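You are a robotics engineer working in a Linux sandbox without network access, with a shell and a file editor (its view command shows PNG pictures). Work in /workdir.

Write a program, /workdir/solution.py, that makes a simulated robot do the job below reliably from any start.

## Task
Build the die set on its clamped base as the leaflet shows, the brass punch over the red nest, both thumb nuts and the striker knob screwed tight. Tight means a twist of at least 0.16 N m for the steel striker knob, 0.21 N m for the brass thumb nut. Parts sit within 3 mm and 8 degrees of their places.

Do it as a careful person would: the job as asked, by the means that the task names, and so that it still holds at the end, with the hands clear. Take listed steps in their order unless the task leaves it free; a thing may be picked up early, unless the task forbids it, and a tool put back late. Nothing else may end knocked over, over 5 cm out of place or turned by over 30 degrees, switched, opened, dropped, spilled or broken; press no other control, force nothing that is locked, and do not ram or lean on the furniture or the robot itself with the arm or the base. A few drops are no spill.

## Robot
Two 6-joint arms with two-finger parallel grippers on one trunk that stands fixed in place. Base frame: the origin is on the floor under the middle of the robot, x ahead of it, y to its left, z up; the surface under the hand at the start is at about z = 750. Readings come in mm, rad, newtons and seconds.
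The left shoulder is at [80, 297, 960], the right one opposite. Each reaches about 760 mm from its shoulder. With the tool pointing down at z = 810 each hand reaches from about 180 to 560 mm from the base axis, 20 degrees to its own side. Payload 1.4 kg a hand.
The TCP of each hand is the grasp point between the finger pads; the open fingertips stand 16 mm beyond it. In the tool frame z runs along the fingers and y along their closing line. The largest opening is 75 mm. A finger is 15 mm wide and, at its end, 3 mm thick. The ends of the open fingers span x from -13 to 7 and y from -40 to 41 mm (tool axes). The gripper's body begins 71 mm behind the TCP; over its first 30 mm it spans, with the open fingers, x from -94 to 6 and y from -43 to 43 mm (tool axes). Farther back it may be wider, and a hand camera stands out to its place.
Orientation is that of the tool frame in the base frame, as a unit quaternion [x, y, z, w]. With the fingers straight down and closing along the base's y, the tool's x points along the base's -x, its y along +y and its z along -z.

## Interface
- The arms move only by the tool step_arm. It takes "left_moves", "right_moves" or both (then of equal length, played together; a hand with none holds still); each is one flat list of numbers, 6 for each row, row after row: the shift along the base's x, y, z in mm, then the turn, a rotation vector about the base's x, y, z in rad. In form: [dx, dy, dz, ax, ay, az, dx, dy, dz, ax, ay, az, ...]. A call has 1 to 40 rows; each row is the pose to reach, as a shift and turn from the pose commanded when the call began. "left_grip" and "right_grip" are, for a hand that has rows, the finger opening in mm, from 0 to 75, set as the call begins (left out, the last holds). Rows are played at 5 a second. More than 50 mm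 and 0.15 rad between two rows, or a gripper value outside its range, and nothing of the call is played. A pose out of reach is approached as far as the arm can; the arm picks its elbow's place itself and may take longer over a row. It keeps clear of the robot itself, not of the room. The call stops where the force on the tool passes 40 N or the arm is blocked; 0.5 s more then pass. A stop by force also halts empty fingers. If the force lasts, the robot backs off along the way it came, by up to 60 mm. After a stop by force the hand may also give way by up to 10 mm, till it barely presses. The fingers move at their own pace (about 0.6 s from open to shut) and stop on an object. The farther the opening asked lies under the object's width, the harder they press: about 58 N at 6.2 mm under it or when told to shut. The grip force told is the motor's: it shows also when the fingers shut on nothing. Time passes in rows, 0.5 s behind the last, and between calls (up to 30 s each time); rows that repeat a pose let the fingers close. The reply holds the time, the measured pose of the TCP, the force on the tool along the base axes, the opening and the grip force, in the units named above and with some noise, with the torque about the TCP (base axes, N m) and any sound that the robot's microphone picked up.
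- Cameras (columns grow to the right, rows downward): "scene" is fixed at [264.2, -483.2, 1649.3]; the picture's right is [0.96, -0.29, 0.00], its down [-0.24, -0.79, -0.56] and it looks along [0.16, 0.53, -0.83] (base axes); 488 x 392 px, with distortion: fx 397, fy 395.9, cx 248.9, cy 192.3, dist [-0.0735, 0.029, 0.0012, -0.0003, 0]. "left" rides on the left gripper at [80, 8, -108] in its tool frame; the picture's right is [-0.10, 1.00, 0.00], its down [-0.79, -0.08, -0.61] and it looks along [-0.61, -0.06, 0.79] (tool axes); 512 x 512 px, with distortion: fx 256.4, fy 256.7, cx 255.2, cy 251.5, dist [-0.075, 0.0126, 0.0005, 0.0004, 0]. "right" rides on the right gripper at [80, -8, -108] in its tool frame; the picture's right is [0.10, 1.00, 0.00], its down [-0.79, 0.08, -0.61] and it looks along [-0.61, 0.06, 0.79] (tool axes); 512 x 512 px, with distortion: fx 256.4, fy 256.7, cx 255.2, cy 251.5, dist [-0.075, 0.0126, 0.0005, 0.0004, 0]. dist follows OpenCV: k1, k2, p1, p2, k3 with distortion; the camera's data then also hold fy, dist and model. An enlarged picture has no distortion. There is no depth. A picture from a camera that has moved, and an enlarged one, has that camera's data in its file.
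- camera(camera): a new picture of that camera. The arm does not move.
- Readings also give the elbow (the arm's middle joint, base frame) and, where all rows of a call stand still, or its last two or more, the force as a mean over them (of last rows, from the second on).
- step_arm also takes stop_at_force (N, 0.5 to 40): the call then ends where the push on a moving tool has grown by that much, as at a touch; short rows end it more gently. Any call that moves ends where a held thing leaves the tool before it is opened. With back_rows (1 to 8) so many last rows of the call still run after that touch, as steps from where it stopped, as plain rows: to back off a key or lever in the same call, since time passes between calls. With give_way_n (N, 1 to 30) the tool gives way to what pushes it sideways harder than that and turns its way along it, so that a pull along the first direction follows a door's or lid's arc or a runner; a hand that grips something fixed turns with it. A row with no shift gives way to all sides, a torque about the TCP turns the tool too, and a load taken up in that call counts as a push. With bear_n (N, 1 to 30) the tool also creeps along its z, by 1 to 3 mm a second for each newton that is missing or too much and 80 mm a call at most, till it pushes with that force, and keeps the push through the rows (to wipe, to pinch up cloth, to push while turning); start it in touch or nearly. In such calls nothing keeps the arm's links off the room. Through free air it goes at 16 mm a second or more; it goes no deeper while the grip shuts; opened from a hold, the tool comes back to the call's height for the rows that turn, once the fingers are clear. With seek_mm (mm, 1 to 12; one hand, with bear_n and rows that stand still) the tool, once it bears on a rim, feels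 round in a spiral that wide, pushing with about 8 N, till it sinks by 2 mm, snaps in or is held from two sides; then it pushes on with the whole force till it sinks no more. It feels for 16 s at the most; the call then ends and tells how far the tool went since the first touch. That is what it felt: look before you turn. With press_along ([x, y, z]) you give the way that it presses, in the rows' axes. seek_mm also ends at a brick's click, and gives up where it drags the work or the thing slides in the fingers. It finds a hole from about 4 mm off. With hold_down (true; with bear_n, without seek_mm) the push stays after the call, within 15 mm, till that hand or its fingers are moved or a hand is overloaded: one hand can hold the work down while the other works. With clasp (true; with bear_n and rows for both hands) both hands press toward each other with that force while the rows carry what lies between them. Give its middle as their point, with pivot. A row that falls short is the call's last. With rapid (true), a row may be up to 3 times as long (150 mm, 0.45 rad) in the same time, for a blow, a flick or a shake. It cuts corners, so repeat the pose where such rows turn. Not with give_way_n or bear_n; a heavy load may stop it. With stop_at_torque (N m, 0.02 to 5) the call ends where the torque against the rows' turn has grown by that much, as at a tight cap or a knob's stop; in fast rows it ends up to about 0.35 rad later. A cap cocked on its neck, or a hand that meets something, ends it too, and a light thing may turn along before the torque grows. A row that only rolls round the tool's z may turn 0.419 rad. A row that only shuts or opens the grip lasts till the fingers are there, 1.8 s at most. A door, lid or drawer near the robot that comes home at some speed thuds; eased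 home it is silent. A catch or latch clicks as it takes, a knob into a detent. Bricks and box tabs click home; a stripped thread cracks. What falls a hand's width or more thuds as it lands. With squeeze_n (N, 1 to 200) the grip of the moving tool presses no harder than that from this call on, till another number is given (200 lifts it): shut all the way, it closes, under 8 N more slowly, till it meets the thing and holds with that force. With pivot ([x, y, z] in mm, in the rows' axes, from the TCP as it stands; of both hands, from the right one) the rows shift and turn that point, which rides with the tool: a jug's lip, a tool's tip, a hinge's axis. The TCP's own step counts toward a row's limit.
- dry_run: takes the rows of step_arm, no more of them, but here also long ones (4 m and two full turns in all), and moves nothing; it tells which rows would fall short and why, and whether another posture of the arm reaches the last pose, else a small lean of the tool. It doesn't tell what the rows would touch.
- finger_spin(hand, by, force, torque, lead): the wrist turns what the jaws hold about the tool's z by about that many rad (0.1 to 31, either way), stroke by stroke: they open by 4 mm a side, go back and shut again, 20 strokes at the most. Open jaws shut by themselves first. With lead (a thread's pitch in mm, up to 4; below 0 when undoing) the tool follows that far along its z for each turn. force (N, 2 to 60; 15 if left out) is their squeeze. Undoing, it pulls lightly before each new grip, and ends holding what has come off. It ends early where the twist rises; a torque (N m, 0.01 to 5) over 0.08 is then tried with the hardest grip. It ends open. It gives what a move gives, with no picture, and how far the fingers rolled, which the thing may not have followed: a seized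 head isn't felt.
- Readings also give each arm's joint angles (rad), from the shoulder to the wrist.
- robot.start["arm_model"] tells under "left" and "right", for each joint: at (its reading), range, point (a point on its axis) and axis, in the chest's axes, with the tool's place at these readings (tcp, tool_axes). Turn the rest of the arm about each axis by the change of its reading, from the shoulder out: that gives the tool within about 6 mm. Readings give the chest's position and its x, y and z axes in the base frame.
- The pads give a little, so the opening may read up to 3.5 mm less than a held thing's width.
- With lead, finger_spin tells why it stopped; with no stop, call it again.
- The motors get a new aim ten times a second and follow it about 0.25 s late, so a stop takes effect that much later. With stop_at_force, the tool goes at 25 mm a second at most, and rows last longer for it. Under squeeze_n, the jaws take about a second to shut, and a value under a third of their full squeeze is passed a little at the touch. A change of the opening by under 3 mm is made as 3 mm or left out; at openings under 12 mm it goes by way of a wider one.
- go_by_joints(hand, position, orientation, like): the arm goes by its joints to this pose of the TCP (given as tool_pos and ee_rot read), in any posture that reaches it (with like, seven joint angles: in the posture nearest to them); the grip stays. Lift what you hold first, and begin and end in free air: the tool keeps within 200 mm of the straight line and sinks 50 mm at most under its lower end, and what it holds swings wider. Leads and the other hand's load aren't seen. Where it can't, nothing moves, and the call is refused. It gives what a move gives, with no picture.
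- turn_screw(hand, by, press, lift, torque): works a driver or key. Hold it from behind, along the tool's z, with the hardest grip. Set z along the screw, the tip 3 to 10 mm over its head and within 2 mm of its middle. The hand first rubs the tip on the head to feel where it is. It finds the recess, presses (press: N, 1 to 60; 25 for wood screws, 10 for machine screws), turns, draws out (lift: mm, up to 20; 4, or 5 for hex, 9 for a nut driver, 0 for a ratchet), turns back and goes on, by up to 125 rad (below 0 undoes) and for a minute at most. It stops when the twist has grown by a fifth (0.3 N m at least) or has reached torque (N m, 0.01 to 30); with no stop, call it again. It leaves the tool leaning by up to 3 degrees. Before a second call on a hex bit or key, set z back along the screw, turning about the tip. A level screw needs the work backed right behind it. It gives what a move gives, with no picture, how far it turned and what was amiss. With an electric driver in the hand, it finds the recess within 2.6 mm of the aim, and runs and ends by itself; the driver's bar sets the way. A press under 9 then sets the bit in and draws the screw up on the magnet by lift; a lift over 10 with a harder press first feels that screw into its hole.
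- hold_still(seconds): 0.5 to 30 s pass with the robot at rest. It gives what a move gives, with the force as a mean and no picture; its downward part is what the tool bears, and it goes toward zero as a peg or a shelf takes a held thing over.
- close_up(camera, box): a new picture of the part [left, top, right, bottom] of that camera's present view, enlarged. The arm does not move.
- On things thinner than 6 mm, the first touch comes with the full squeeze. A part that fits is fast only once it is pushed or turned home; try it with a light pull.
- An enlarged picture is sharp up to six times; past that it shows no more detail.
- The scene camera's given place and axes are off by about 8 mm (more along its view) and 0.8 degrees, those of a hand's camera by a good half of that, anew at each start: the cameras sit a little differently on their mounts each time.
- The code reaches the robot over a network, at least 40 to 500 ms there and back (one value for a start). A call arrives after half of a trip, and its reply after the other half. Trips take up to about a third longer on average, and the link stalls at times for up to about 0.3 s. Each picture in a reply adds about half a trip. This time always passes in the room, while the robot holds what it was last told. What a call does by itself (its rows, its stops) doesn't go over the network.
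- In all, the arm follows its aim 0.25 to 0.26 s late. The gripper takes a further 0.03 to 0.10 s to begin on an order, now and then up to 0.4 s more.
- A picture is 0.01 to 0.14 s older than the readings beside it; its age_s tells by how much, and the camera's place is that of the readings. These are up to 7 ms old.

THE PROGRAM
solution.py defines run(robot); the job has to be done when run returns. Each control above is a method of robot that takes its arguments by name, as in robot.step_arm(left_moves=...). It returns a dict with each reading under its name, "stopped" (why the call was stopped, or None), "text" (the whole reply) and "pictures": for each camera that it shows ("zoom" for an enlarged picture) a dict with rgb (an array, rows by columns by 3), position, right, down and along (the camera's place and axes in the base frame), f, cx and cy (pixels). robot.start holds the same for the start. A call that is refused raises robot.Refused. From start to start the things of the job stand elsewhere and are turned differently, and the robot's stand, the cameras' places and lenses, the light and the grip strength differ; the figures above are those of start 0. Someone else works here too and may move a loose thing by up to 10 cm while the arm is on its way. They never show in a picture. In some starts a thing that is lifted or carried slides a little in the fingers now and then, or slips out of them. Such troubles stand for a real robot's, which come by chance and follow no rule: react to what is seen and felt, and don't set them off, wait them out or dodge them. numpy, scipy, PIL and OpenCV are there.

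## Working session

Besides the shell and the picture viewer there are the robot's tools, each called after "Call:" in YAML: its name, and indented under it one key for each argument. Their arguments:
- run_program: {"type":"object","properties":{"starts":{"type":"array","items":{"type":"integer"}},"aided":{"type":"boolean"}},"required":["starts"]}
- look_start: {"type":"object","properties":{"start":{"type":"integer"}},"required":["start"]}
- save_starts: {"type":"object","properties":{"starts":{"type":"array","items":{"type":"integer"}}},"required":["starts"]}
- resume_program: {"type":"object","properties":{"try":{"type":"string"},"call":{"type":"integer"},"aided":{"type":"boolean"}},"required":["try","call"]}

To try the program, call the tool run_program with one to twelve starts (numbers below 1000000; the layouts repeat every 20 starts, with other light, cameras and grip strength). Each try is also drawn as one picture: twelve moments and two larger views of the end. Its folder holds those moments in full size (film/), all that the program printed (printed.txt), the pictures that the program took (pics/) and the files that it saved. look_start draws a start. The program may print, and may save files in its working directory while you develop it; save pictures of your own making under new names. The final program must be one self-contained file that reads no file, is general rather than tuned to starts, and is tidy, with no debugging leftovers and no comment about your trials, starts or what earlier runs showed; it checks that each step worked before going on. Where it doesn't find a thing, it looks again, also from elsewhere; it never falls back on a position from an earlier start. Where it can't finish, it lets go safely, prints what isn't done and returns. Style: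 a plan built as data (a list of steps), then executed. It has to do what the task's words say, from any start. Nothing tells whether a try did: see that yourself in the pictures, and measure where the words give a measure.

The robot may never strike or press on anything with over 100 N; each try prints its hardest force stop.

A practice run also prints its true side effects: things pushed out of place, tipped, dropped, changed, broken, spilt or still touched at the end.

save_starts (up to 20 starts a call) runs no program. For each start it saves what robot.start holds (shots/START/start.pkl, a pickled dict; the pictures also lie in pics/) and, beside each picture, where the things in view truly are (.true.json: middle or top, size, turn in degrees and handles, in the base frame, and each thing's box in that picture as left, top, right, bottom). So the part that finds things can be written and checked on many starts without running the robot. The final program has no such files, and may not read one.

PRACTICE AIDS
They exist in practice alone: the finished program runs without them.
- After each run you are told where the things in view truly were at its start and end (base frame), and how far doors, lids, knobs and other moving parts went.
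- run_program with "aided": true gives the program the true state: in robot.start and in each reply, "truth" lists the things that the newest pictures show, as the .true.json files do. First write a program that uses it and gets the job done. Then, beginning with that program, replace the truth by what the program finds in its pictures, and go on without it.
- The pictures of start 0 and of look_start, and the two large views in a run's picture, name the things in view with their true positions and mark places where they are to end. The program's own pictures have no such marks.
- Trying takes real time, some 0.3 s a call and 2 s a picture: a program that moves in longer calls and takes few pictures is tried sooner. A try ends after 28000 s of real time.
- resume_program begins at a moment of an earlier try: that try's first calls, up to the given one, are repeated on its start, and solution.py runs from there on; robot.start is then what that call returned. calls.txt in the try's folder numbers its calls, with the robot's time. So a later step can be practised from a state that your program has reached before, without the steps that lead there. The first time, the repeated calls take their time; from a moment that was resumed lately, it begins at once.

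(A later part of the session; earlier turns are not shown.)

```bash
cd /workdir; cat src/h_job.py
```

```text
# ---------------------------------------------------------------- finding things

SWEEP = [(450, 230), (470, 20), (610, 60), (450, -230), (470, -20), (610, -60),
         (600, -250), (340, -150), (450, -400), (600, 250), (340, 150), (450, 400), (340, 360), (340, -360)]
STRAY_RANGE = 300.0  # mm that a fallen part may have rolled
TWINS = [("red nest", "blue nest"), ("brass punch", "black punch")]  # alike in shape; the first has the warmer colour


class Job:
    """The arms and what is known about the work."""

    def __init__(self, robot):
        self.robot, self.arms = robot, [Arm(robot, "left"), Arm(robot, "right")]
        self.scene = Scene(self.arms, make_things())
        self.red_side = 0  # the sign of x, in the base's frame, of the pocket by the red dot
        self.last_seen = {}

    def other(self, arm):
        return self.arms[arm is self.arms[0]]

    def use(self, arm):
        """Get the other arm out of the way."""
        park(self.other(arm))
        return arm

    def nearer(self, place):
        return self.use(self.arms[int(place[1] < 0)])

    def lose(self, thing, place):
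        self.last_seen[thing], thing.on = place[:2].copy(), None
        self.scene.forget(thing)

    def holding(self, part):
        return next((arm for arm in self.arms if arm.held is part), None)


def find(job, things):
    """Look for things where they were last seen, from several sides, and then all over the table."""
    scene, last = job.scene, [job.last_seen[thing] for thing in things if thing in job.last_seen]
    sweep = sorted(SWEEP, key=lambda place: min((norm(place - seen) for seen in last), default=0))
    for (x, y), aside in [*itertools.product(last, (0, -45, 45)), *itertools.product(sweep, [0])]:
        missing = [thing for thing in things if thing.pose is None]
        if not missing:
            return
        arm = job.nearer((x, y))
        if not face(arm, np.array([x, y, TABLE]), aside):
            continue
        view = arm.view()
        for thing in missing:
            if thing.is_round:
                find_stray(job, arm, thing, view)
            elif picture := scene.spot(arm, thing, view, (x, y)):
                read_colours(job, arm, thing, picture)
    if any(thing.pose is None for thing in things):
        raise Trouble("can't find the " + " or the ".join(thing.name for thing in things if thing.pose is None))


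def best_first(sightings):
    return sorted(filter(None, sightings), key=lambda sighting: -sighting.worth)


def find_stray(job, arm, part, view):
    """Try the spot under where a round part was lost, and the patches of its colour round about."""
    scene, lost = job.scene, job.last_seen[part]
    places = np.array([np.r_[lost, scene.floor(np.r_[lost, SAFE]) + part.height / 2], *scene.strays(arm, part, view)])
    places = places[view.shows(apply(inv(arm.camera()), places)) & (norm(places[:, :2] - lost, axis=1) < STRAY_RANGE)]
    for sighting in best_first(scene.make_out(arm, part, place) for place in places)[:2]:
        if study(job, part, sighting.place):
            return


def study(job, part, place):
    """Look at a round part from several sides, till views agree on how it lies; then at its neighbours."""
    scene, arm, seen = job.scene, job.nearer(place), []
    for aside in (-40, 40, 0, -20, 20, -65, 65):
        if not (face(arm, place, aside, 210) and (new := scene.make_out(arm, part, place))):
            continue
        alike = [old for old in seen if norm(old.place - new.place) < 10 and old.pose[:3, 2] @ new.pose[:3, 2] > 0.95]
        if alike and norm([sighting.worth for sighting in alike + [new]]) > 46:
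            scene.put(part, alike[0].pose, 5, (6, 6, 0))
            if scene.sight(arm, part, [new.picture]):
                for thing in scene.standing():
                    if not thing.width and norm(thing.pose[:3, 3] - place) < thing.radius + 60:
                        scene.look(arm, thing)
                scene.settle(part)
                return True
            scene.forget(part)
        seen = best_first(seen + [new])
        place = seen[0].place
    return False


def read_colours(job, arm, holder, picture):
    """Tell the dots apart, and the parts that differ only in colour."""
    scene = job.scene
    if holder.dots:
        job.red_side = np.sign(max(holder.dots, key=lambda dot: warmth(arm, picture, apply(holder.pose, dot)))[0, 0])
    for warm, cold in ((scene[a], scene[b]) for a, b in TWINS):
        if warm.on is holder and cold.on is holder:
            first, second = (warmth(arm, picture, apply(part.pose, part.core())) for part in (warm, cold))
            if first < second:
                for part, pose in ((warm, cold.pose), (cold, warm.pose)):
                    scene.put(part, pose, (1, 1, 0.4), (0.3, 0.3, 0), holder)


def recover(job, start_afresh):
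    """After a trouble: note what has left the fingers, and open empty hands."""
    for arm in job.arms:
        if arm.held is not None and arm.width < SHUT:
            job.lose(arm.held, arm.tool()[:3, 3])
            arm.held = None
        if arm.held is None and arm.opening == 0:
            arm.set_fingers(arm.width + 12)
        if arm.held is not None and start_afresh:
            set_down(job, arm)


def clear_hands(job):
    recover(job, True)
    for arm in job.arms:
        park(arm)


def find_all(job):
    clear_hands(job)
    find(job, [thing for thing in job.scene.things.values() if not thing.width])


def calibrate(job):
    """Each arm looks at the clamped base from three sides, which tells how its joints truly stand."""
    base = job.scene["base"]
    for arm in reversed(job.arms):
        job.use(arm)
        seen = [face(arm, apply(base.pose, UP * 50), aside, 265) and job.scene.look(arm, base)
                for aside in (-50, 0, 50)]
        if sum(seen) < 2:
            job.lose(base, base.pose[:3, 3])
            find(job, [base])
            raise Trouble(f"the {arm.side} camera doesn't show the base where it was seen")


# ---------------------------------------------------------------- picking

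SQUEEZE = 70.0
TILTS = range(15, 56, 5)
MEETING = np.array([400.0, 0.0, 1010.0])  # where one hand passes a part to the other


def headings_of(part):
    return np.arange(-180, 180, 10) if part.is_round else np.array([0, 180])


def off_the_floor(part, grips):
    """Grips on a stray part, raised by up to 7 mm where the fingertips would touch what it lies on."""
    poses, floor = part.pose @ np.array(grips), apply(part.pose, part.corners)[:, 2].min()
    if part.on is None:
        tips = np.vstack([solid.corners for solid in hand_solids(part.width + 14)[:2]])
        poses[:, 2, 3] += np.clip(floor + 2.5 - poses[:, 2, 3] - (poses[:, 2, :3] @ tips.T).min(1), 0, 7)
    return inv(part.pose) @ poses


def span_of(part, grip):
    """The part's extent along the fingers' closing line."""
    return np.ptp(part.corners @ grip[:3, 1])


def plan_grip(job, part, goal, gate):
    """The arm and the grip that suit both the place where a part is and the one where it goes, or None.
    A part that has fallen over may be taken by its waist instead, to be handed over."""
    options, (lift, least) = [], (20, 3) if part.on is None else (45, -4)

    def weigh(arm, grips, bonus):
        poses = part.pose @ off_the_floor(part, grips)
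        here = ease(arm, job.scene, poses, lift, part.width + 14, [part])
        here = np.where(here > least, here - 23 * np.abs(poses[:, 2, 1]), -np.inf)
        if np.isfinite(here.max()):
            options.append((here.max() + bonus(), arm, inv(part.pose) @ poses[here.argmax()]))

    for arm, tilt, bank in itertools.product(job.arms, TILTS, [0] if part.is_round else (0, 8, -8, 16, -16)):
        grips = np.array([grip_pose(part, heading, tilt, bank) for heading in headings_of(part)])
        weigh(arm, grips, lambda: ease_at_seat(arm, job.scene, part, goal @ grips, gate).max() - 0.04 * abs(tilt - 22))
    if part.is_round and lean_of(part.pose) > 20:
        for arm, tilt in itertools.product(job.arms, range(70, 311, 10)):
            weigh(arm, [waist_grip(part, heading, tilt) for heading in headings_of(part)],
                  lambda: 4 - 0.01 * abs(tilt - 195) - 0.25 * max(0, abs(tilt - 198) - 65))
    score, arm, grip = max(options, key=lambda option: option[0], default=(-np.inf, None, None))
    return (arm, grip) if score > -10 else None


def plan_any_grip(job, part):
    """Any free grip on a part that lies awkwardly: across it, by its ends, or at worst askew."""
    axis, options = part.pose[:3, 2], []
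    along = np.degrees(np.arctan2(axis[1], axis[0])) if part.is_round else yaw_of(part.pose)
    for heading, bank, share in itertools.product(range(0, 360, 15), (0, -20, 20), (0.5, 0.25, 0.75)):
        axes = [part.pose[:3, :3].T @ tool_axes(along + heading, tilt, bank) for tilt in range(-30, 56, 5)]
        across = part.corners @ axes[0][:, 1]
        place = UP * share * part.height
        place += axes[0][:, 1] * ((across.max() + across.min()) / 2 - place @ axes[0][:, 1])
        skew = abs(wrap(np.degrees(np.arcsin(axes[0][2, 1])), 90))
        if np.ptp(across) > 66 or skew > 35:
            continue
        grips = off_the_floor(part, [frame(place - R @ PAD, R) for R in axes])
        for arm in job.arms:
            here = ease(arm, job.scene, part.pose @ grips, 20, np.ptp(across) + 9, [part])
            score = here.max() - 0.2 * skew - 0.05 * abs(bank) - 4 * abs(share - 0.5)
            options.append((score, arm, grips[here.argmax()]))
    score, arm, grip = max(options, key=lambda option: option[0])
    if score < -8:
        raise Trouble(f"no hand can get at the {part.name}")
    return arm, grip


def make_sure(job, arm, part, with_holder):
    """Look at a part before taking it: someone may have moved it, or its holder."""
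    scene, holder = job.scene, part.on
    if with_holder and holder is not None and holder.colour == "wood":
        scene.loosen(holder, (3, 3, 0), (0, 0, 1.5))
        if not scene.look(arm, holder):
            job.lose(holder, holder.pose[:3, 3])
            raise Trouble(f"the {holder.name} isn't where it was")
    if not scene.is_hidden(arm, part) and not scene.look(arm, part):
        if not with_holder:
            make_sure(job, arm, part, True)
            return
        job.lose(part, part.pose[:3, 3])
        raise Trouble(f"the {part.name} isn't where it was")


def grasp(job, arm, part, grip, side):
    """Come at a part from a side (in its own frame), looking twice, and close the fingers on it."""
    away, opening = unit(side - (side @ grip[:3, 1]) * grip[:3, 1]), arm.width
    outside = (part.corners @ away).max() - (apply(grip, TIP_EDGE) @ away).min() + 4
    make_sure(job, arm, part, True)
    arm.slide(part.pose @ shifted(grip, away * outside))
    make_sure(job, arm, part, False)
    arm.slide(part.pose @ grip, 25, free=False)
    if arm.stopped or (inv(part.pose) @ arm.tool() - grip)[:3, 3] @ away > 4:
        raise Trouble(f"the fingers met something on the way to the {part.name}")
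    arm.set_fingers(0, squeeze_n=SQUEEZE)
    if not 0.45 * min(span_of(part, grip), part.width) < arm.width < opening - 4:
        raise Trouble(f"the fingers didn't close on the {part.name}")
    arm.held, arm.grip = part, inv(arm.tool()) @ part.pose
    arm.grip[1, 3] += apply(inv(grip), part.middle)[1] - apply(arm.grip, part.middle)[1]
    part.pose = part.on = None


def pick(job, arm, part, grip, opening):
    top = apply(part.pose, part.corners)[:, 2].max()
    go_over(job.use(arm), raised(arm, part.pose @ grip, max(HOVER, top + 12)), opening=opening)
    grasp(job, arm, part, grip, part.pose[2, :3])
    arm.slide(raised(arm, arm.tool(), lowest(arm, [arm.tool()]) + 36), 25, free=False)
    see_held(job.scene, arm, [job.scene.picture(arm, part)])


def plan_meeting(job, giver, goal, gate):
    """A pose for a held part at which the other hand can take it the right way round, and that grip."""
    part, taker, options = giver.held, job.other(giver), []
    skin = apply(frame(MEETING) @ inv(giver.grip), np.vstack([solid.skin(4.0) for solid in hand_solids(giver.width)]))
    turns = Rotation.random(6000, random_state=0).as_matrix()
    poses = np.array([frame(MEETING, R) for R in turns if R[:, 2] @ taker.outward > 0.35])
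    room = np.min([giver.room(poses @ frame(UP * up) @ inv(giver.grip)) for up in (0, -60)], axis=0)
    poses, room = poses[room > 0.1], room[room > 0.1]
    for tilt in TILTS if len(poses) else ():
        grips = np.array([grip_pose(part, heading, tilt) for heading in headings_of(part)])
        there = ease_at_seat(taker, job.scene, part, goal @ grips, gate).max()
        free = np.min([clearance(frame(MEETING + UP * up) @ grips, part.width + 12, skin, 1.0)
                       for up in (0, 15, 45, 90)], axis=0)
        for i in np.flatnonzero((free > 2) & (free > free.max() - 1.5) & (there > -4)):
            both = np.min([room] + [taker.room(poses @ shifted(grips[i], UP * up)) for up in (0, 110)], axis=0)
            if both.max() > 0.1:
                score = there + 1.5 * min(free[i], 7) + 14 * min(both.max(), 0.4)
                options.append((score, poses[both.argmax()], grips[i]))
    if not options:
        raise Trouble(f"the {part.name} can't be put in place as it lies in the fingers")
    return max(options, key=lambda option: option[0])[1:]


def hand_over(job, giver, goal, gate):
    """Pass a part that lies the wrong way in one hand to the other."""
    part, taker = giver.held, job.other(giver)
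    pose, grip = plan_meeting(job, giver, goal, gate)
    back = np.array([shifted(pose @ frame(UP * -60) @ inv(giver.grip), giver.outward * d) for d in range(0, 201, 20)])
    go_over(giver, back[np.argmin(np.r_[giver.room(back[1:]) > 0.1, False])])
    go_over(taker, pose @ shifted(grip, UP * 110), opening=part.width + 12)
    for up in (-60, 0):
        giver.slide(pose @ frame(UP * up) @ inv(giver.grip), 70)
    see_held(job.scene, giver, [job.scene.picture(giver, part)])
    job.scene.put(part, giver.tool() @ giver.grip, 7, (3, 3, 0))
    try:
        taker.slide(part.pose @ shifted(grip, UP * 50))
        grasp(job, taker, part, grip, UP)
        giver.held = None
    finally:
        empty, away = (taker, pose[:3, 2]) if giver.held else (giver, -giver.tool()[:3, 2])
        part.pose = None
        empty.set_fingers(part.width + 14)
        empty.slide(shifted(empty.tool(), 35 * away), 30, free=False)
        empty.slide(shifted(empty.tool(), 45 * away + 50 * empty.outward), 70, free=False)
    see_held(job.scene, job.use(taker), [job.scene.picture(taker, part)])
    return taker


# ---------------------------------------------------------------- placing

Seat = namedtuple("Seat", "onto x z gates")  # `gates` are the heights over the seat at which a part has to enter
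AIMS = 12
THREAD, FIRST_TURN = 7.5, 30  # how far over its seat a part's thread begins, and the degrees that catch it


def seat_pose(job, seat):
    return frame((seat.x * job.red_side, 0, seat.z))


class Way:
    """The straight way down to a seat for the part in a hand."""

    def __init__(self, scene, arm, onto, seat):
        self.scene, self.arm, self.onto, self.seat = scene, arm, onto, seat
        self.aside, self.trim = np.zeros(3), np.zeros(3)  # where it aims, and what makes up for the arm's misses

    def goal(self, up, yaw=0.0):
        aim = frame(UP * up + self.aside + self.trim)
        return self.onto.pose @ aim @ self.seat @ flat(0, 0, 0, yaw) @ inv(self.arm.grip)

    def miss(self):
        return (inv(self.onto.pose) @ self.arm.tool() @ self.arm.grip)[:3, 3] - self.seat[:3, 3]

    def look(self, up):
        """Measure the part in the hand and what it goes onto, from one viewpoint."""
        scene, arm, part = self.scene, self.arm, self.arm.held
        for _ in range(3):
            if part.is_round:
                entry = apply(self.onto.pose @ self.seat, UP * max(0, up - 12))
                pictures = [scene.picture(arm, self.onto), scene.picture(arm, part, entry)]
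            else:
                pictures = [scene.picture(arm, self.onto, apply(arm.tool() @ arm.grip, part.corners))]
            unseen = self.onto if see_held(scene, arm, pictures) else part
            if unseen is self.onto and scene.sight(arm, self.onto, pictures):
                return
            scene.shake(arm)
        raise Trouble(f"the {unseen.name} doesn't show where it should be")

    def aim(self, gate, attempt):
        """Come down to just above a gate. Later attempts aim aside, most along the line of sight."""
        self.aside = np.zeros(3)
        self.arm.slide(self.goal(gate + 6), 30, free=False)
        self.look(gate)
        across = self.onto.pose[:3, :3].T @ self.arm.tool()[:3, 1]
        radius, angle = 0.3 * max(0, attempt - 1), 2.4 * attempt
        self.aside = radius * (np.cos(angle) * np.cross(across, UP) + 0.4 * np.sin(angle) * across)
        for up in (3.5, 2, 1.5, 1.5):
            self.arm.slide(self.goal(gate + up), 25, free=False)
            error = self.miss() - self.aside - UP * (gate + up)
            self.trim = np.clip(self.trim - 0.6 * error, -4, 4)
            if up < 3 and norm(error[:2]) < 0.7:
                break

    def down(self, up):
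        """Lower the part; False if something holds it up."""
        done = self.arm.slide(self.goal(up), 25, free=False)
        lag, push = self.miss()[2] - up, self.arm.force[2] + self.arm.weight()
        return done and lag < 3.5 and (lag < 1.5 or push < 9)

    def enter(self, gate):
        """Aim, and feel whether the part goes in; if not, lift it and aim again."""
        for attempt in range(AIMS):
            self.aim(gate, attempt)
            if all(self.down(gate - depth) for depth in (1.5, 4, 8)):
                return
        raise Trouble(f"the {self.arm.held.name} doesn't go in")

    def catch(self):
        """Press the part onto its thread and turn it a little; True if it then stays under a light pull."""
        for yaws, up in (([0, 0, 0], -1), ([0, 0, 0], -4), (np.linspace(0, -FIRST_TURN, 7), -4)):
            self.arm.follow(self.arm.postures([self.goal(THREAD + up, yaw) for yaw in yaws]), free=False)
        pressed = self.miss()[2]
        self.arm.slide(self.goal(pressed + 8.5, -FIRST_TURN), 20, free=False)
        caught = self.miss()[2] < pressed + 4
        if caught:
            self.arm.slide(self.goal(pressed + 1.5, -FIRST_TURN), 20, free=False)
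        return caught


def approach(job, arm, seat, yaws=(0,)):
    """Bring the part over its seat, turned so that the hand has the most room, also for further `yaws`."""
    scene, part, onto = job.scene, arm.held, job.scene[seat.onto]
    turns = np.array([seat_pose(job, seat) @ flat(0, 0, 0, yaw) for yaw in headings_of(part)])
    poses = [onto.pose @ turns @ flat(0, 0, 0, yaw) @ inv(arm.grip) for yaw in yaws]
    scores = np.min([ease_at_seat(arm, scene, part, each, seat.gates[0]) for each in poses], axis=0)
    scores -= 8 * np.nan_to_num(np.abs(arm.postures(poses[0]) - arm.postures(poses[-1]))[:, :5].max(1))
    if scores.max() < -8:
        return approach(job, hand_over(job, arm, onto.pose @ turns[0], seat.gates[0]), seat, yaws)
    way = Way(scene, arm, onto, turns[scores.argmax()])
    go_over(arm, shifted(way.goal(seat.gates[0] + 14), onto.pose[:3, 1] * (0 if part.is_round else -45)))
    way.look(seat.gates[0])
    if not part.is_round:
        arm.slide(way.goal(seat.gates[0] + 10), 50)
    return way


def let_go(arm):
    width, arm.held = arm.width, None
    arm.set_fingers(width + 10)
    arm.slide(shifted(arm.tool(), UP * 30), 30, free=False)


def set_down(job, arm):
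    """Put what a hand holds on a free spot of the table, standing or lying."""
    scene, part, base = job.scene, arm.held, job.scene["base"]
    tilt = min(range(-30, 46), key=lambda t: abs(wrap(lean_of(tool_axes(0, t) @ arm.grip[:3, :3]), 90)))
    low = np.vstack([hand_corners(arm.width + 10), apply(arm.grip, part.corners)]) @ tool_axes(0, tilt)[2]
    poses = np.array([frame((x, 0, TABLE - low.min()) + y * arm.outward, tool_axes(heading, tilt))
                      for x in range(340, 581, 40) for y in range(0, 321, 40) for heading in range(-90, 91, 45)])
    points = scene.points()
    free = [norm((points - apply(T @ arm.grip, part.middle))[:, :2], axis=1).min() - part.radius for T in poses]
    pose = poses[np.argmax(ease(arm, scene, poses, 45, arm.width + 10, []) + 0.5 * np.minimum(free, 30))]
    way = Way(scene, job.use(arm), base, inv(base.pose) @ pose @ arm.grip)
    go_over(arm, way.goal(20))
    all(way.down(up) for up in (8, 4, 1, -2, -5))
    job.lose(part, pose[:3, 3])
    let_go(arm)


def stands_right(job, arm, part, seat, up=0.0):
    """Whether a part is seen upright and `up` over its seat; in doubt it is looked at from further sides.
    None if it doesn't show there at all."""
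    scene, onto, verdict = job.scene, job.scene[seat.onto], None
    for aside in (None, 0, -50, 50):
        if aside is not None and not face(arm, part.pose[:3, 3], aside, 220):
            continue
        if scene.look(arm, onto) and scene.look(arm, part):
            miss = (inv(onto.pose) @ part.pose)[:3, 3] - seat_pose(job, seat)[:3, 3] - UP * up
            if verdict := bool(norm(miss[:2]) < 2 and abs(miss[2]) < 3 and lean_of(part.pose) < 5):
                break
            scene.loosen(part, (1, 1, 2), (1, 1, 0))
        scene.shake(arm)
    return verdict


def release(job, way, seat, up):
    """Let go of the part, and see that it stands `up` over its seat."""
    part, pose = way.arm.held, way.onto.pose @ frame(way.seat[:3, 3] + UP * up)
    job.scene.put(part, pose, (0.5, 0.5, 2), (1, 1, 0 if part.is_round else 0.5), way.onto)
    let_go(way.arm)
    verdict = stands_right(job, way.arm, part, seat, up)
    if verdict is None:
        job.lose(part, part.pose[:3, 3])
    if not verdict:
        raise Trouble(f"the {part.name} isn't in its place")


def fell_in_place(job, part, goal, onto):
    """Whether a part that was lost near its seat shows there from two sides."""
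    if part.on is not None or norm(job.last_seen[part] - goal[:2, 3]) > 50:
        return False
    arm = job.nearer(goal[:3, 3])
    job.scene.put(part, goal, (1, 1, 5), (2, 2, 0 if part.is_round else 0.5), onto)
    if all(face(arm, goal[:3, 3], aside, 220) and job.scene.look(arm, part, spotted=True) for aside in (-30, 30)):
        return True
    job.lose(part, goal[:3, 3])
    return False


def fetch(job, part, seat):
    """The arm that holds a part, after finding and picking it if need be."""
    arm, onto = job.holding(part), job.scene[seat.onto]
    if arm is None:
        if part.pose is None and not fell_in_place(job, part, onto.pose @ seat_pose(job, seat), onto):
            find(job, [part.on or part])
        plan = plan_grip(job, part, onto.pose @ seat_pose(job, seat), seat.gates[0])
        arm, grip = plan or plan_any_grip(job, part)
        pick(job, arm, part, grip, part.width + 14 if plan else span_of(part, grip) + 9)
        if not plan:
            set_down(job, arm)
            raise Trouble(f"the {part.name} had to be moved into the open")
    return arm


def put_in(job, name, seat):
    part = job.scene[name]
    way = approach(job, fetch(job, part, seat), seat)
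    for gate in seat.gates:
        way.enter(gate)
    for up in (2.5, -1, -3):
        if not way.down(up):
            break
    if way.miss()[2] > min(8, seat.gates[-1] / 2):
        raise Trouble(f"the {name} sticks above its place")
    release(job, way, seat, 0)


# ---------------------------------------------------------------- screwing

PITCH, LONGEST_STROKE = 1.25, 170


def free_span(arm, scene, part, pose, lift):
    """The widest range of turns about the part's axis, in degrees, that leaves a tool pose reachable and clear."""
    angles = np.arange(-270, 271, 10)
    poses = np.array([about(part.pose[:3, 3], UP * np.radians(a)) @ pose for a in angles])
    postures = arm.postures(poses)
    good = np.minimum(arm.chain.room(postures), arm.room([shifted(T, UP * lift) for T in poses])) > 0.09
    good[1:] &= np.nan_to_num(np.abs(np.diff(postures, axis=0)).max(1)) < 0.5
    good[good] = clearance(poses[good], part.width + 10, scene.points([part])) > 3
    runs = [list(run) for ok, run in itertools.groupby(range(len(angles)), good.__getitem__) if ok]
    run = max(runs, key=len, default=[len(angles) // 2])
    middle, half = angles[run].mean(), min(np.ptp(angles[run]), LONGEST_STROKE) / 2
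    return middle - half, middle + half


def swing_round(arm, axis, pose, start, end, rate, sink=0.0, **options):
    """Turn a tool pose about an upright axis at `rate` degrees a second, sinking by some mm a turn."""
    angles = np.linspace(start, end, max(2, int(np.ceil(abs(end - start) * 5 / rate))) + 1)[1:]
    poses = [shifted(about(axis, UP * np.radians(a)) @ pose, UP * sink * (a - start) / 360) for a in angles]
    return arm.follow(arm.postures(poses), free=False, **options)


def start_thread(job, name, seat):
    """Set a threaded part onto its thread, and turn it till that has caught."""
    part, gate = job.scene[name], seat.gates[0]
    way = approach(job, fetch(job, part, seat), seat, (0, -FIRST_TURN))
    for attempt in range(AIMS):
        way.aim(gate, attempt)
        if all(way.down(up) for up in np.arange(gate - 1.5, THREAD, -2.5)) and way.catch():
            break
    else:
        raise Trouble(f"the {name} doesn't take its thread")
    release(job, way, seat, THREAD)


def tighten(job, name, seat, torque):
    """Turn a part down stroke by stroke till it stops, and then takes well over `torque` twice running."""
    scene, part, onto = job.scene, job.scene[name], job.scene[seat.onto]

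    def axis():
        return apply(onto.pose, seat_pose(job, seat)[:3, 3])

    def hold(tilt, angle=0.0, up=0.0):
        return frame(axis() + UP * (height + up)) @ grip_pose(part, angle, tilt)

    height = np.clip(part.pose[2, 3] - axis()[2], 0, THREAD)
    options = [(free_span(arm, scene, part, hold(tilt), 4), tilt, arm) for arm in job.arms for tilt in range(15, 41, 5)]
    (low, high), tilt, arm = max(options, key=lambda o: o[0][1] - o[0][0] - 1.5 * abs(o[1] - 20))
    middle = at = (low + high) / 2
    opening, stops = part.width + 10, 0
    go_over(job.use(arm), hold(tilt, at, part.height + 3), opening=opening)
    if stands_right(job, arm, part, seat, height) is None:
        raise Trouble(f"the {name} doesn't show on its thread")
    arm.slide(hold(tilt, at, part.height + 3), opening=opening)
    arm.slide(hold(tilt, at), 25, free=False)
    for stroke in range(40):
        start = high - 15 * stops
        swing_round(arm, axis(), hold(tilt), at, start, 50, opening=opening)
        if stroke % 6 == 0:
            scene.look(arm, onto)
            arm.slide(hold(tilt, start), 25, free=False)
        arm.set_fingers(0, squeeze_n=SQUEEZE if stops else 30)
        if abs(arm.width - part.width) > 5:
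            raise Trouble(f"the fingers didn't close on the {name}")
        rate, limit = (10, 1.7 * torque) if stops else (30 if height < 1.5 else 45, torque)
        through = swing_round(arm, axis(), hold(tilt), start, low, rate, PITCH, stop_at_torque=limit)
        at = start + np.degrees(turn_of(arm.tool()[:3, :3] @ hold(tilt, start)[:3, :3].T)[2])
        arm.set_fingers(opening)
        height = max(0.0, height - PITCH * (start - at) / 360)
        scene.put(part, onto.pose @ seat_pose(job, seat) @ frame(UP * height), (0.3, 0.3, 1.5), 0.3, onto)
        stops = 0 if through else 1 if start - at > 35 else stops + 1
        if stops == 3:
            break
    swing_round(arm, axis(), hold(tilt), at, middle, 40, opening=opening + 4)
    arm.slide(shifted(arm.tool(), UP * 25), 30, free=False)
    if not stands_right(job, arm, part, seat) or stops < 3:
        raise Trouble(f"the {name} doesn't come tight on its seat")
```

```bash
cd /workdir; cat dev/lg.sh; ls runs/034_start214; grep -n "PRINT\|STEP" runs/034_start214/log.txt | cut -c1-200 | head -60
```

```text
#!/bin/bash
# lg.sh run start from to [grep args]
d=$(ls -d /workdir/runs/$1_start$2 | tail -1); a=$3; b=$4; shift 4
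awk -v a=$a -v b=$b '$1>=a && $1<=b {$2="";print}' $d/log.txt | sed 's/, /,/g; s/  */ /g; s/\.0\b//g' | { if [ $# -gt 0 ]; then grep "$@"; else cat; fi; } | cut -c1-${W:-170}
calls.txt
film
film.png
fits.pkl
log.txt
pics
printed.txt
raw
rep.pkl
solution.py
st
1:   0    0.0 STEP 0 find the base and the parts cpu 0
12:  22   31.8 STEP 1 take the measure of the arms cpu 3
19:  35   59.9 STEP 2 red nest in the pocket by the red dot cpu 3
44:  68  112.8 STEP 3 blue nest in the pocket by the blue dot cpu 6
69: 101  169.1 STEP 4 first spring on its post cpu 9
101: 141  228.8 STEP 5 second spring on its post cpu 11
133: 183  290.0 STEP 6 first bush on its spring cpu 13
165: 225  348.9 STEP 7 second bush on its spring cpu 16
203: 275  419.9 STEP 8 silver plate on the bushes cpu 19
235: 316  501.0 STEP 9 brass punch over the red nest cpu 22
260: 350  559.0 STEP 10 black punch over the blue nest cpu 24
285: 384  617.4 STEP 11 green plate on the posts cpu 27
292: 395  637.6 PRINT green plate on the posts: the right arm has no safe way
293: 395  637.6 PRINT green plate on the posts: the right arm has no safe way
332: 446  731.5 STEP 12 first thumb nut on its post cpu 33
355: 478  778.0 STEP 13 first thumb nut tight cpu 35
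384: 554 1065.1 STEP 14 second thumb nut on its post cpu 38
412: 596 1129.6 STEP 15 second thumb nut tight cpu 41
442: 677 1417.9 STEP 16 striker knob in the green plate cpu 43
462: 710 1469.7 STEP 17 striker knob tight cpu 46
496: 803 1789.5 STEP 18 hands clear cpu 48
497: 804 1794.5 PRINT The die set is built.
```

```bash
cd /workdir; cat src/e_scene.py src/c_things.py
```

```text
# ---------------------------------------------------------------- what is where

OFFSET_DOUBT = np.radians([0.8, 1.0, 1.2, 2.5, 2.5, 2.5])
OFFSET_DRIFT, LOAD_DRIFT = 0.004, 0.008  # rad that an offset changes by over a long move, and for each kg
VIEW_SHIFT, VIEW_TURN = 0.4, 0.12  # mm and degrees that a single view is good for
GOOD_SHARE, GOOD_COUNT = 0.45, 14
FARTHEST = 700.0  # mm ahead; no hand can take what lies beyond
WAYS_TO_LIE = [turn(UP * 2 * np.pi * i / count) @ turn((0, np.radians(lean), 0))
               for lean, count in ((0, 1), (37, 8), (90, 12), (140, 6), (180, 1)) for i in range(count)]

Sighting = namedtuple("Sighting", "pose place worth picture")


def in_sight(point, shift, angle):
    """Doubt about something at a point of the camera's frame: across the line of sight, and along it."""
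    return modes(frame(point, turn(swing(UP, unit(point)))), shift, angle)


def worth(found):
    """The edge points of a fit that were found, less those that were not."""
    return found.count * (2 - 1 / max(found.share, 0.01))


def stands_out(picture, X, part, screens):
    """Whether a picture has a part's colour where it should lie (camera frame), and less of it round about.
    What lies on blue belongs to the tray of another job."""
    middle = apply(X, part.middle)
    inside = apply(X, part.middle + 0.8 * (part.skin - part.middle))
    inside = inside[~hidden(inside, screens)]
    around = apply(frame(middle, turn(swing(UP, unit(middle)))), circle(24) * (part.radius + 3))

    def share(points, colour):
        return picture.sample(picture.project(points), picture.colours[colour]).mean()

    if len(inside) == 0 or share(around, "blue") >= 0.5:
        return False
    return share(inside, part.colour) > share(around, part.colour) + 0.3


class Scene:
    """The things' poses and the arms' joint offsets, estimated together by a Kalman filter."""

    def __init__(self, arms, things):
        self.arms, self.things = arms, {thing.name: thing for thing in things}
        self.slots = {item: slice(6 * i, 6 * i + 6) for i, item in enumerate(arms + things)}
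        self.spread = np.zeros((6 * len(self.slots),) * 2)
        self.last_view = {arm: (arm.q, 0.0) for arm in arms}
        for arm in arms:
            self.spread[self.slots[arm], self.slots[arm]] = np.diag(OFFSET_DOUBT ** 2)

    def __getitem__(self, name):
        return self.things[name]

    def standing(self, but=()):
        return [t for t in self.things.values() if t.pose is not None and t not in but]

    def riders(self, thing):
        """All that a thing carries."""
        return [each for t in self.standing() if t.on is thing for each in [t] + self.riders(t)]

    def laden(self, thing):
        """A thing's shapes together with those of its riders."""
        return thing.shapes + [Placed(inv(thing.pose) @ t.pose, t.shapes) for t in self.riders(thing)]

    def put(self, thing, pose, shift, angle, on=None):
        """Believe a thing to be at a pose, within a doubt along its own axes; `on` is what carries it."""
        slot = self.slots[thing]
        self.spread[slot], self.spread[:, slot], thing.pose, thing.on = 0, 0, pose, on
        if on is not None:
            thing.seat = inv(on.pose) @ pose
            link = carry(inv(thing.seat))
            self.spread[slot] = link @ self.spread[self.slots[on]]
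            self.spread[:, slot] = self.spread[:, self.slots[on]] @ link.T
        self.loosen(thing, shift, angle)

    def forget(self, thing):
        for each in [thing] + self.riders(thing):
            each.pose = None

    def loosen(self, thing, shift, angle):
        """Allow that a thing has moved a little, and its riders with it."""
        doubt = np.zeros((len(self.spread), 6))
        for t in [thing] + self.riders(thing):
            doubt[self.slots[t]] = modes(inv(t.pose) @ thing.pose, shift, angle)
        self.spread += doubt @ doubt.T

    def floor(self, point, but=()):
        """The height of what is under a point."""
        P = self.points(but)
        return P[(norm((P - point)[:, :2], axis=1) < 6) & (P[:, 2] < point[2]), 2].max(initial=TABLE)

    def settle(self, part):
        """Lift a stray part that seems a little sunk into what it lies on."""
        sunk = self.floor(apply(part.pose, part.middle), [part]) - apply(part.pose, part.corners)[:, 2].min()
        part.pose = shifted(part.pose, UP * sunk * (0 < sunk < 9))
        self.loosen(part, 3, 0)

    def drift(self, arm):
        """The joint offsets change with posture and load."""
        (q, mass), now = self.last_view[arm], 0.0 if arm.held is None else arm.held.mass
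        change = np.hypot(OFFSET_DRIFT * min(norm(arm.q - q), 1.0) ** 0.75, LOAD_DRIFT * (now - mass))
        self.spread[self.slots[arm], self.slots[arm]] += change ** 2 * np.eye(6)
        self.last_view[arm] = arm.q, now

    def shake(self, arm):
        """Allow that an arm's joint offsets are not what they seemed."""
        self.spread[self.slots[arm], self.slots[arm]] += np.diag((0.3 * OFFSET_DOUBT) ** 2)

    def screens(self, arm, thing):
        """All that can hide a thing from an arm's camera."""
        view, tool = inv(arm.camera()), inv(arm.mount)
        screens = [(tool, hand_shapes(round(arm.width)), 0.6)]
        if arm.held is not None and arm.held is not thing:
            screens.append((tool @ arm.grip, arm.held.shapes, 0.6))
        screens += [(view @ thing.pose @ inv(other.grip), hand_shapes(round(other.width)), 0.6)
                    for other in self.arms if other is not arm and other.held is thing]
        return screens + [(view @ t.pose, t.shapes, -0.6) for t in self.standing(but=[thing] + self.riders(thing))]

    def sight(self, arm, thing, pictures, spotted=False):
        """Fit a thing to pictures and learn from it; False if they don't show it where it should be.
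        If it was just `spotted` by its colours, its place in the view is roughly known, but must fit better."""
        self.drift(arm)
        (T,), (J,) = arm.chain.forward(arm.q + arm.offsets)
        view = inv(T @ arm.mount)
        X = view @ thing.pose
        H = np.zeros((6, len(self.spread)))
        H[:, self.slots[thing]] = carry(X)
        H[:, self.slots[arm]] = -carry(view @ frame(T[:3, 3])) @ J
        loose = modes(inv(arm.mount), VIEW_SHIFT, VIEW_TURN)
        S = H @ self.spread @ H.T + loose @ loose.T
        hint = in_sight(apply(X, thing.middle), (6, 6, 40), 8)
        doubt = np.linalg.inv(np.linalg.inv(S) + spotted * np.linalg.inv(hint @ hint.T))
        found = fit(pictures, X, self.laden(thing), np.linalg.cholesky((doubt + doubt.T) / 2), self.screens(arm, thing))
        if found.share < GOOD_SHARE + 0.07 * spotted or found.count < GOOD_COUNT:
            return False
        gain = self.spread @ H.T @ np.linalg.inv(S)
        change = gain @ twist_of(found.pose @ inv(X))
        self.spread -= gain @ (S - found.doubt @ found.doubt.T) @ gain.T
        for each in self.arms:
            each.offsets = each.offsets + change[self.slots[each]]
        for each in self.standing():
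            each.pose = each.pose @ screws(change[self.slots[each]])[0]
        return True

    def is_hidden(self, arm, thing):
        return len(showing(inv(arm.camera()) @ thing.pose, thing.shapes, self.screens(arm, thing))[0]) < 2 * GOOD_COUNT

    def look(self, arm, thing, spotted=False):
        return self.sight(arm, thing, [self.picture(arm, thing)], spotted)

    def spot(self, arm, thing, view, middle):
        """Pick a level thing out of a wide view by its colours, and make sure of it by its edges."""
        load = [t for t in self.things.values() if t.on is thing]
        others = [apply(t.pose, t.skin)[:, :2] for t in self.standing() if bool(t.width) == bool(thing.width)]
        height, lean = (10, 6) if thing.width else (0.7, 0.15)
        for score, pose in colour_matches(view, arm.camera(), patches_of(thing, load), middle, 220, TABLE):
            if score < 0.5 or any(norm(skin - pose[:2, 3], axis=1).min() < 6 for skin in others):
                continue
            self.put(thing, pose, (50, 50, height), (lean, lean, 12))
            for part in load:
                self.put(part, pose @ part.seat, (1, 1, 0.4), (0.3, 0.3, 0 if part.is_round else 1), thing)
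            picture = self.picture(arm, thing, apply(pose, thing.halo()))
            if self.sight(arm, thing, [picture], spotted=True):
                return picture
            self.forget(thing)
        return None

    def strays(self, arm, part, view):
        """Places where a wide view shows a patch like a part that no known thing accounts for."""
        camera, back = arm.camera(), inv(arm.camera())

        def on_table(uv):
            rays = np.c_[(uv - view.centre) / view.f, np.ones(len(uv))]
            return rays * ((camera[2, 3] - TABLE) / np.maximum(-rays @ camera[2, :3], 0.01))[:, None]

        alike = [(back @ t.pose, t.shapes, 3.0) for t in self.standing() if t.colour == part.colour]
        hand = inv(arm.mount), hand_shapes(round(arm.width)), 4.0
        v, u = np.nonzero(view.colours[part.colour])
        P, mask = on_table(np.c_[u, v]), np.zeros(view.size[::-1], np.uint8)
        mask[v, u] = (norm(P, axis=1) < 520) & ~hidden(P, alike + [hand])
        for step, size in ((cv2.MORPH_OPEN, 3), (cv2.MORPH_CLOSE, 7)):
            mask = cv2.morphologyEx(mask, step, np.ones((size, size), np.uint8))
        _, _, stats, centres = cv2.connectedComponentsWithStats(mask)
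        for area, P in zip(stats[1:, cv2.CC_STAT_AREA], on_table(centres[1:])):
            ray = np.outer(np.linspace(0.4, 1, 100), P)
            place = ray[np.argmax(np.r_[hidden(ray[:-1], self.screens(arm, part)), True])] - 14 * unit(P)
            expected = part.width * part.height * (view.f / place[2]) ** 2
            if 0.15 < area / expected < 3.5 and apply(camera, place)[0] < FARTHEST:
                yield apply(camera, place)

    def make_out(self, arm, part, place):
        """A sighting of a round part near a place, whichever way up it lies; None if it isn't there."""
        view, screens = inv(arm.camera()), self.screens(arm, part)
        picture = arm.picture(apply(view, place + part.radius * np.array(box_corners(*[(-1, 1)] * 3))), margin=4)

        def refit(X, angle):
            middle = X @ frame(part.middle)
            doubt = np.c_[in_sight(middle[:3, 3], (4, 4, 10), 0), modes(middle, 0, (angle, angle, 0))]
            return fit([picture], X, part.shapes, doubt, screens)

        fits = [refit(view @ frame(place, R) @ frame(-part.middle), 12) for R in WAYS_TO_LIE]
        best = max((refit(found.pose, 6) for found in sorted(fits, key=worth)[-5:]), key=worth)
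        pose = arm.camera() @ best.pose
        if part.two_ended and pose[:3, 2] @ (0.3, 0, 1) < 0:
            pose = pose @ about(part.middle, (np.pi, 0, 0))
        middle = apply(pose, part.middle)
        known = any(norm(apply(t.pose, t.middle) - middle) < 12 for t in self.standing([part]) if t.is_round)
        good = best.share > 0.55 and best.count > GOOD_COUNT and stands_out(picture, best.pose, part, screens)
        return Sighting(pose, middle, worth(best), picture) if good and not known else None

    def picture(self, arm, thing, *points):
        """An enlarged picture of a thing with its riders, and of further points."""
        corners = [apply(arm.tool() @ arm.grip if t is arm.held else t.pose, t.corners)
                   for t in [thing] + self.riders(thing)]
        return arm.picture(apply(inv(arm.camera()), np.vstack(corners + list(points))))

    def points(self, but=()):
        """Points all over what stands about."""
        return np.vstack([apply(t.pose, t.skin) for t in self.standing(but)])
# ---------------------------------------------------------------- the things of the job (mm)

TABLE = 750.0
BASE_TOP = 18.0
POST_X, POCKET_X = 64.0, 23.0
SHOULDER, STUD_TIP = BASE_TOP + 98.0, BASE_TOP + 116.0


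class Thing:
    """A rigid thing. Its frame lies in the middle of its foot, z up; `pose` is None until it is found."""

    def __init__(self, name, colour, shapes, width=0.0, hold=0.0, waist=None, mass=0.05):
        self.name, self.colour, self.shapes, self.mass = name, colour, shapes, mass
        self.width, self.hold = width, hold  # across what, and from which height up, the fingers take it
        self.waist = waist  # the height and width at which a round part is taken when it has fallen over
        self.is_round = waist is not None
        self.solids = [solid for shape in shapes for solid in shape.solids]
        self.corners = np.vstack([solid.corners for solid in self.solids])
        self.skin = np.vstack([solid.skin(6.0) for solid in self.solids])
        self.height = self.corners[:, 2].max()
        self.middle = UP * self.height / 2
        self.radius = norm(self.corners - self.middle, axis=1).max()
        self.pose = self.on = self.seat = None  # also what carries it, and its pose on that
        self.dots, self.two_ended = [], False

    def core(self):
        """Points inside the thing, which show its colour from any side."""
        if self.is_round:
            heights = [self.hold + share * (self.height - self.hold) for share in (0.3, 0.9)]
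            return np.vstack([circle(3) * 0.25 * self.width + UP * z for z in heights])
        x, y, z = self.solids[0].corners.max(0)
        return np.array(box_corners(np.linspace(8 - x, x - 8, 7), np.linspace(8 - y, y - 8, int(y / 16) + 1), [z]))

    def halo(self):
        """Points just beside the thing."""
        x, y, z = self.solids[0].corners.max(0)
        out = circle(20) / np.abs(circle(20)).max(1, keepdims=True) * (x + 9, y + 9, 0)
        return np.vstack([out[::2], out[1::2] + UP * z])


def post(x):
    return [Lathe([(5, BASE_TOP), (5, SHOULDER - 0.8), (4.2, SHOULDER)], x=x, step=3.0),
            Lathe([(4, SHOULDER), (4, STUD_TIP - 2.8), (3, STUD_TIP)], creases=(2,), x=x, step=1.2)]


def make_base():
    shapes = [Block((-87.8, 87.8), (-45.8, 37.7), (0, BASE_TOP), foot=False)]
    for s in (-1, 1):
        shapes += post(s * POST_X)
        shapes += [Ring(s * POCKET_X, -32, BASE_TOP, 7), Ring(s * POCKET_X, 0, BASE_TOP, 17.3),
                   Block(sorted((s * 81.4, s * 111.7)), (-15.6, 7.6), (BASE_TOP, BASE_TOP + 4.8), foot=False),
                   Obstacle(box_corners(sorted((s * 88, s * 111.5)), (-15.5, 7.5), (0, BASE_TOP)))]
    base = Thing("base", "grey", shapes)
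    base.dots = [circle(3) * 2 + (s * POCKET_X, -32, BASE_TOP) for s in (-1, 1)]
    return base


def make_rest():
    rails = [Block(sorted((s * 38, s * 50)), (-75, 75), (4.8, 16), foot=False) for s in (-1, 1)]
    return Thing("plate rest", "wood", [Block((-70, 70), (-75, 75), (0, 4.8), foot=False)] + rails)


def make_board():
    pegs = [Obstacle(box_corners((x - 4, x + 4), (60, 68), (8, 24))) for x in (-58, 0)]
    return Thing("peg board", "wood", [Block((-88, 88), (-95, 95), (0, 8), foot=False)] + pegs)


def make_nest(name, colour):
    shapes = [Lathe([(15, 0), (15.95, 1), (15.95, 24)], creases=(0, 2)), Ring(0, 0, 24, 12.45)]
    return Thing(name, colour, shapes, width=32, hold=11.0, waist=(9, 32))


def make_spring(name):
    shapes = [Lathe([(10.7, 0), (10.7, 60)], creases=(0, 1)), Ring(0, 0, 60, 5.5), Ring(0, 0, 0, 5.5, -1)]
    spring = Thing(name, "gold", shapes, width=22, hold=42.0, waist=(18, 22))
    spring.two_ended = True
    return spring


def make_bush(name):
    profile = [(12, 0), (12, 8), (9, 8), (9, 28.6), (7.8, 30.1)]
    shapes = [Lathe(profile, creases=(0, 1, 3, 4), step=1.5), Ring(0, 0, 30.1, 5.15), Ring(0, 0, 0, 5.15, -1)]
    return Thing(name, "gold", shapes, width=18, hold=13.0, waist=(4, 24))


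def make_nut(name):
    profile = [(9, 0), (9, 5), (14.7, 5), (14.7, 15)]
    shapes = [Lathe(profile, creases=(0, 2, 3), step=1.5), Ring(0, 0, 15, 4.25), Ring(0, 0, 0, 4.25, -1)]
    return Thing(name, "gold", shapes, width=30, hold=3.0, waist=(9, 30))


def make_punch(name, colour):
    profile = [(4.5, 0), (6, 1.5), (6, 28.3), (9.55, 28.3), (9.55, 37.4), (8.95, 38)]
    return Thing(name, colour, [Lathe(profile, creases=(5,), step=1.5)], width=19, hold=29.5, waist=(12, 12))


def make_knob(name):
    profile = [(3.1, 0), (3.1, 2), (4, 2), (4, 8.2), (14, 8.2), (14, 22.3), (12, 25), (6, 26.7), (1, 27)]
    return Thing(name, "grey", [Lathe(profile, creases=(4, 5, 6), step=1.5)], width=28, hold=10.5, waist=(14, 28))


def make_plate(name, colour, width, thickness, holes):
    shapes = [Block((-82, 82), (-width / 2, width / 2), (0, thickness), step=3.0)]
    shapes += [Ring(x, 0, thickness, r) for x, r in holes]
    return Thing(name, colour, shapes, width=width, hold=-2.0, mass=0.5)


def make_things():
    """The base, and the three holders with the parts that their pegs, holes and rails are made for."""
    board, block, rest = make_board(), Thing("punch block", "wood", [Block((-80, 80), (-22, 22), (0, 34))]), make_rest()
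    silver = make_plate("silver plate", "grey", 40, 12, [(-64, 9.33), (64, 9.33), (-23, 6.34), (23, 6.34)])
    green = make_plate("green plate", "green", 34, 10, [(-64, 5.43), (64, 5.43), (0, 4.29)])
    places = [
        (make_nest("red nest", "red"), board, (56, -60, 9)),
        (make_nest("blue nest", "blue"), board, (-56, -60, 9)),
        (make_spring("first spring"), board, (-58, 64, 9)),
        (make_spring("second spring"), board, (0, 64, 9)),
        (make_bush("first bush"), board, (58, 2, 9)),
        (make_bush("second bush"), board, (58, 62, 9)),
        (make_nut("first nut"), board, (0, 2, 9)),
        (make_nut("second nut"), board, (-58, 2, 9)),
        (make_punch("brass punch", "gold"), block, (55, 0, 6)),
        (make_punch("black punch", "black"), block, (-55, 0, 6)),
        (make_knob("knob"), block, (0, 0, 26)),
        (silver, rest, (0, -45, 16)),
        (green, rest, (0, 40, 16)),
    ]
    for part, holder, place in places:
        part.on, part.seat = holder, frame(place)
    return [make_base(), board, block, rest] + [part for part, _, _ in places]


def patches_of(thing, load):
    """The colours that a thing shows, with its load, and those that it doesn't show beside it."""
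    parts = [("paint" if "nest" in part.name else part.colour, apply(part.seat, part.core()), 1.0) for part in load]
    parts += [("paint", dot, 1.0) for dot in thing.dots]
    own = max(1.0, len(parts) / 3)
    beside = [(thing.colour, thing.halo(), -0.7 * own), ("table", thing.halo(), 0.5 * own)]
    return parts + [(thing.colour, thing.core(), own)] + beside


# ---------------------------------------------------------------- the hand (tool frame)

FINGER_TIP, FINGER_BACK = 16.0, 6.5
TIP_EDGE = [(-6, 0, FINGER_TIP), (FINGER_BACK, 0, FINGER_TIP)]
PAD = np.array([-1.5, 0.0, 10.0])


def nominal_mount(side):
    s = 1 if side == "left" else -1
    axes = [[-0.0979 * s, -0.7869, -0.6093], [0.9952, -0.0774 * s, -0.06 * s], [0.0, -0.6123, 0.7907]]
    return frame((80, 7.85 * s, -107.8), turn(turn_of(np.array(axes))))


@functools.lru_cache(maxsize=None)
def hand_shapes(opening):
    """The fingers from their tips up, then the gripper's body."""
    sections = [(FINGER_TIP, -6, 3), (-9, -28, 8), (-37, -52, 22), (-50, -92, 34), (-60, -92, 34)]
    shapes = []
    for pair, s in itertools.product(zip(sections, sections[1:]), (-1, 1)):
        shapes.append(Obstacle([corner for z, x, thickness in pair for corner in
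                                box_corners((x, FINGER_BACK), (s * opening / 2, s * (opening / 2 + thickness)), [z])]))
    return shapes + [Obstacle(box_corners((-92, FINGER_BACK), (-47, 47), (-84, -58))),
                     Obstacle(box_corners((-90, -14), (-30, 30), (-260, -84)))]


CAMERA_SHAPES = [
    Obstacle(apply(frame((80, 0, -108), turn((0, -0.66, 0))), box_corners((-16, 16), (-25, 25), (-30, 2)))),
    Obstacle(box_corners((-14, 64), (-12, 12), (-114, -102))),
]


def hand_solids(opening):
    """The two fingertips, then the rest of the hand."""
    return [shape.solids[0] for shape in hand_shapes(round(opening)) + CAMERA_SHAPES]


def hand_corners(opening):
    return np.vstack([solid.corners for solid in hand_solids(opening)])


def clearance(poses, opening, points, tips=6.0):
    """For each tool pose, how far the hand stays from the table and from some points, up to 12 mm.
    The fingertips have to come close, so their distance counts `tips` times."""
    solids, out = hand_solids(opening), []
    for T in poses:
        P = apply(inv(T), points)
        P = P[(P[:, 2] < FINGER_TIP + 12) & (np.abs(P[:, 1]) < 90) & (np.abs(P[:, 0]) < 125)]
        near = [P[(np.abs(P - solid.middle) < solid.half + 12).all(1)] for solid in solids]
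        distances = np.array([min(solid.distance(Q).min(initial=12), (solid.corners @ T[2, :3]).min() + T[2, 3] - TABLE)
                              for solid, Q in zip(solids, near)])
        out.append(min(tips * distances[:2].min(), distances[2:].min()))
    return np.array(out)


def finger_outline(opening):
    """The fingers' edges as the hand's own camera sees them."""
    edges = [((2.68, 3.98, 12), (2.74, 7.69, -9)), ((2.95, 10.49, -16), (2.88, 19.76, -38)),
             ((4.3, 0.7, 16), (4.3, 2, 16))]
    if opening >= 40:
        edges += [((-15.24, -0.06, 12), (-52.2, 2.09, -30)), ((-4, 0, 18.2), (3, 0, 18.2))]
    edges = np.array(edges) + (3.3, opening / 2, -4.3)
    return [Lines(np.vstack([edges, edges * (1, -1, 1)]), step=1.6)]
```

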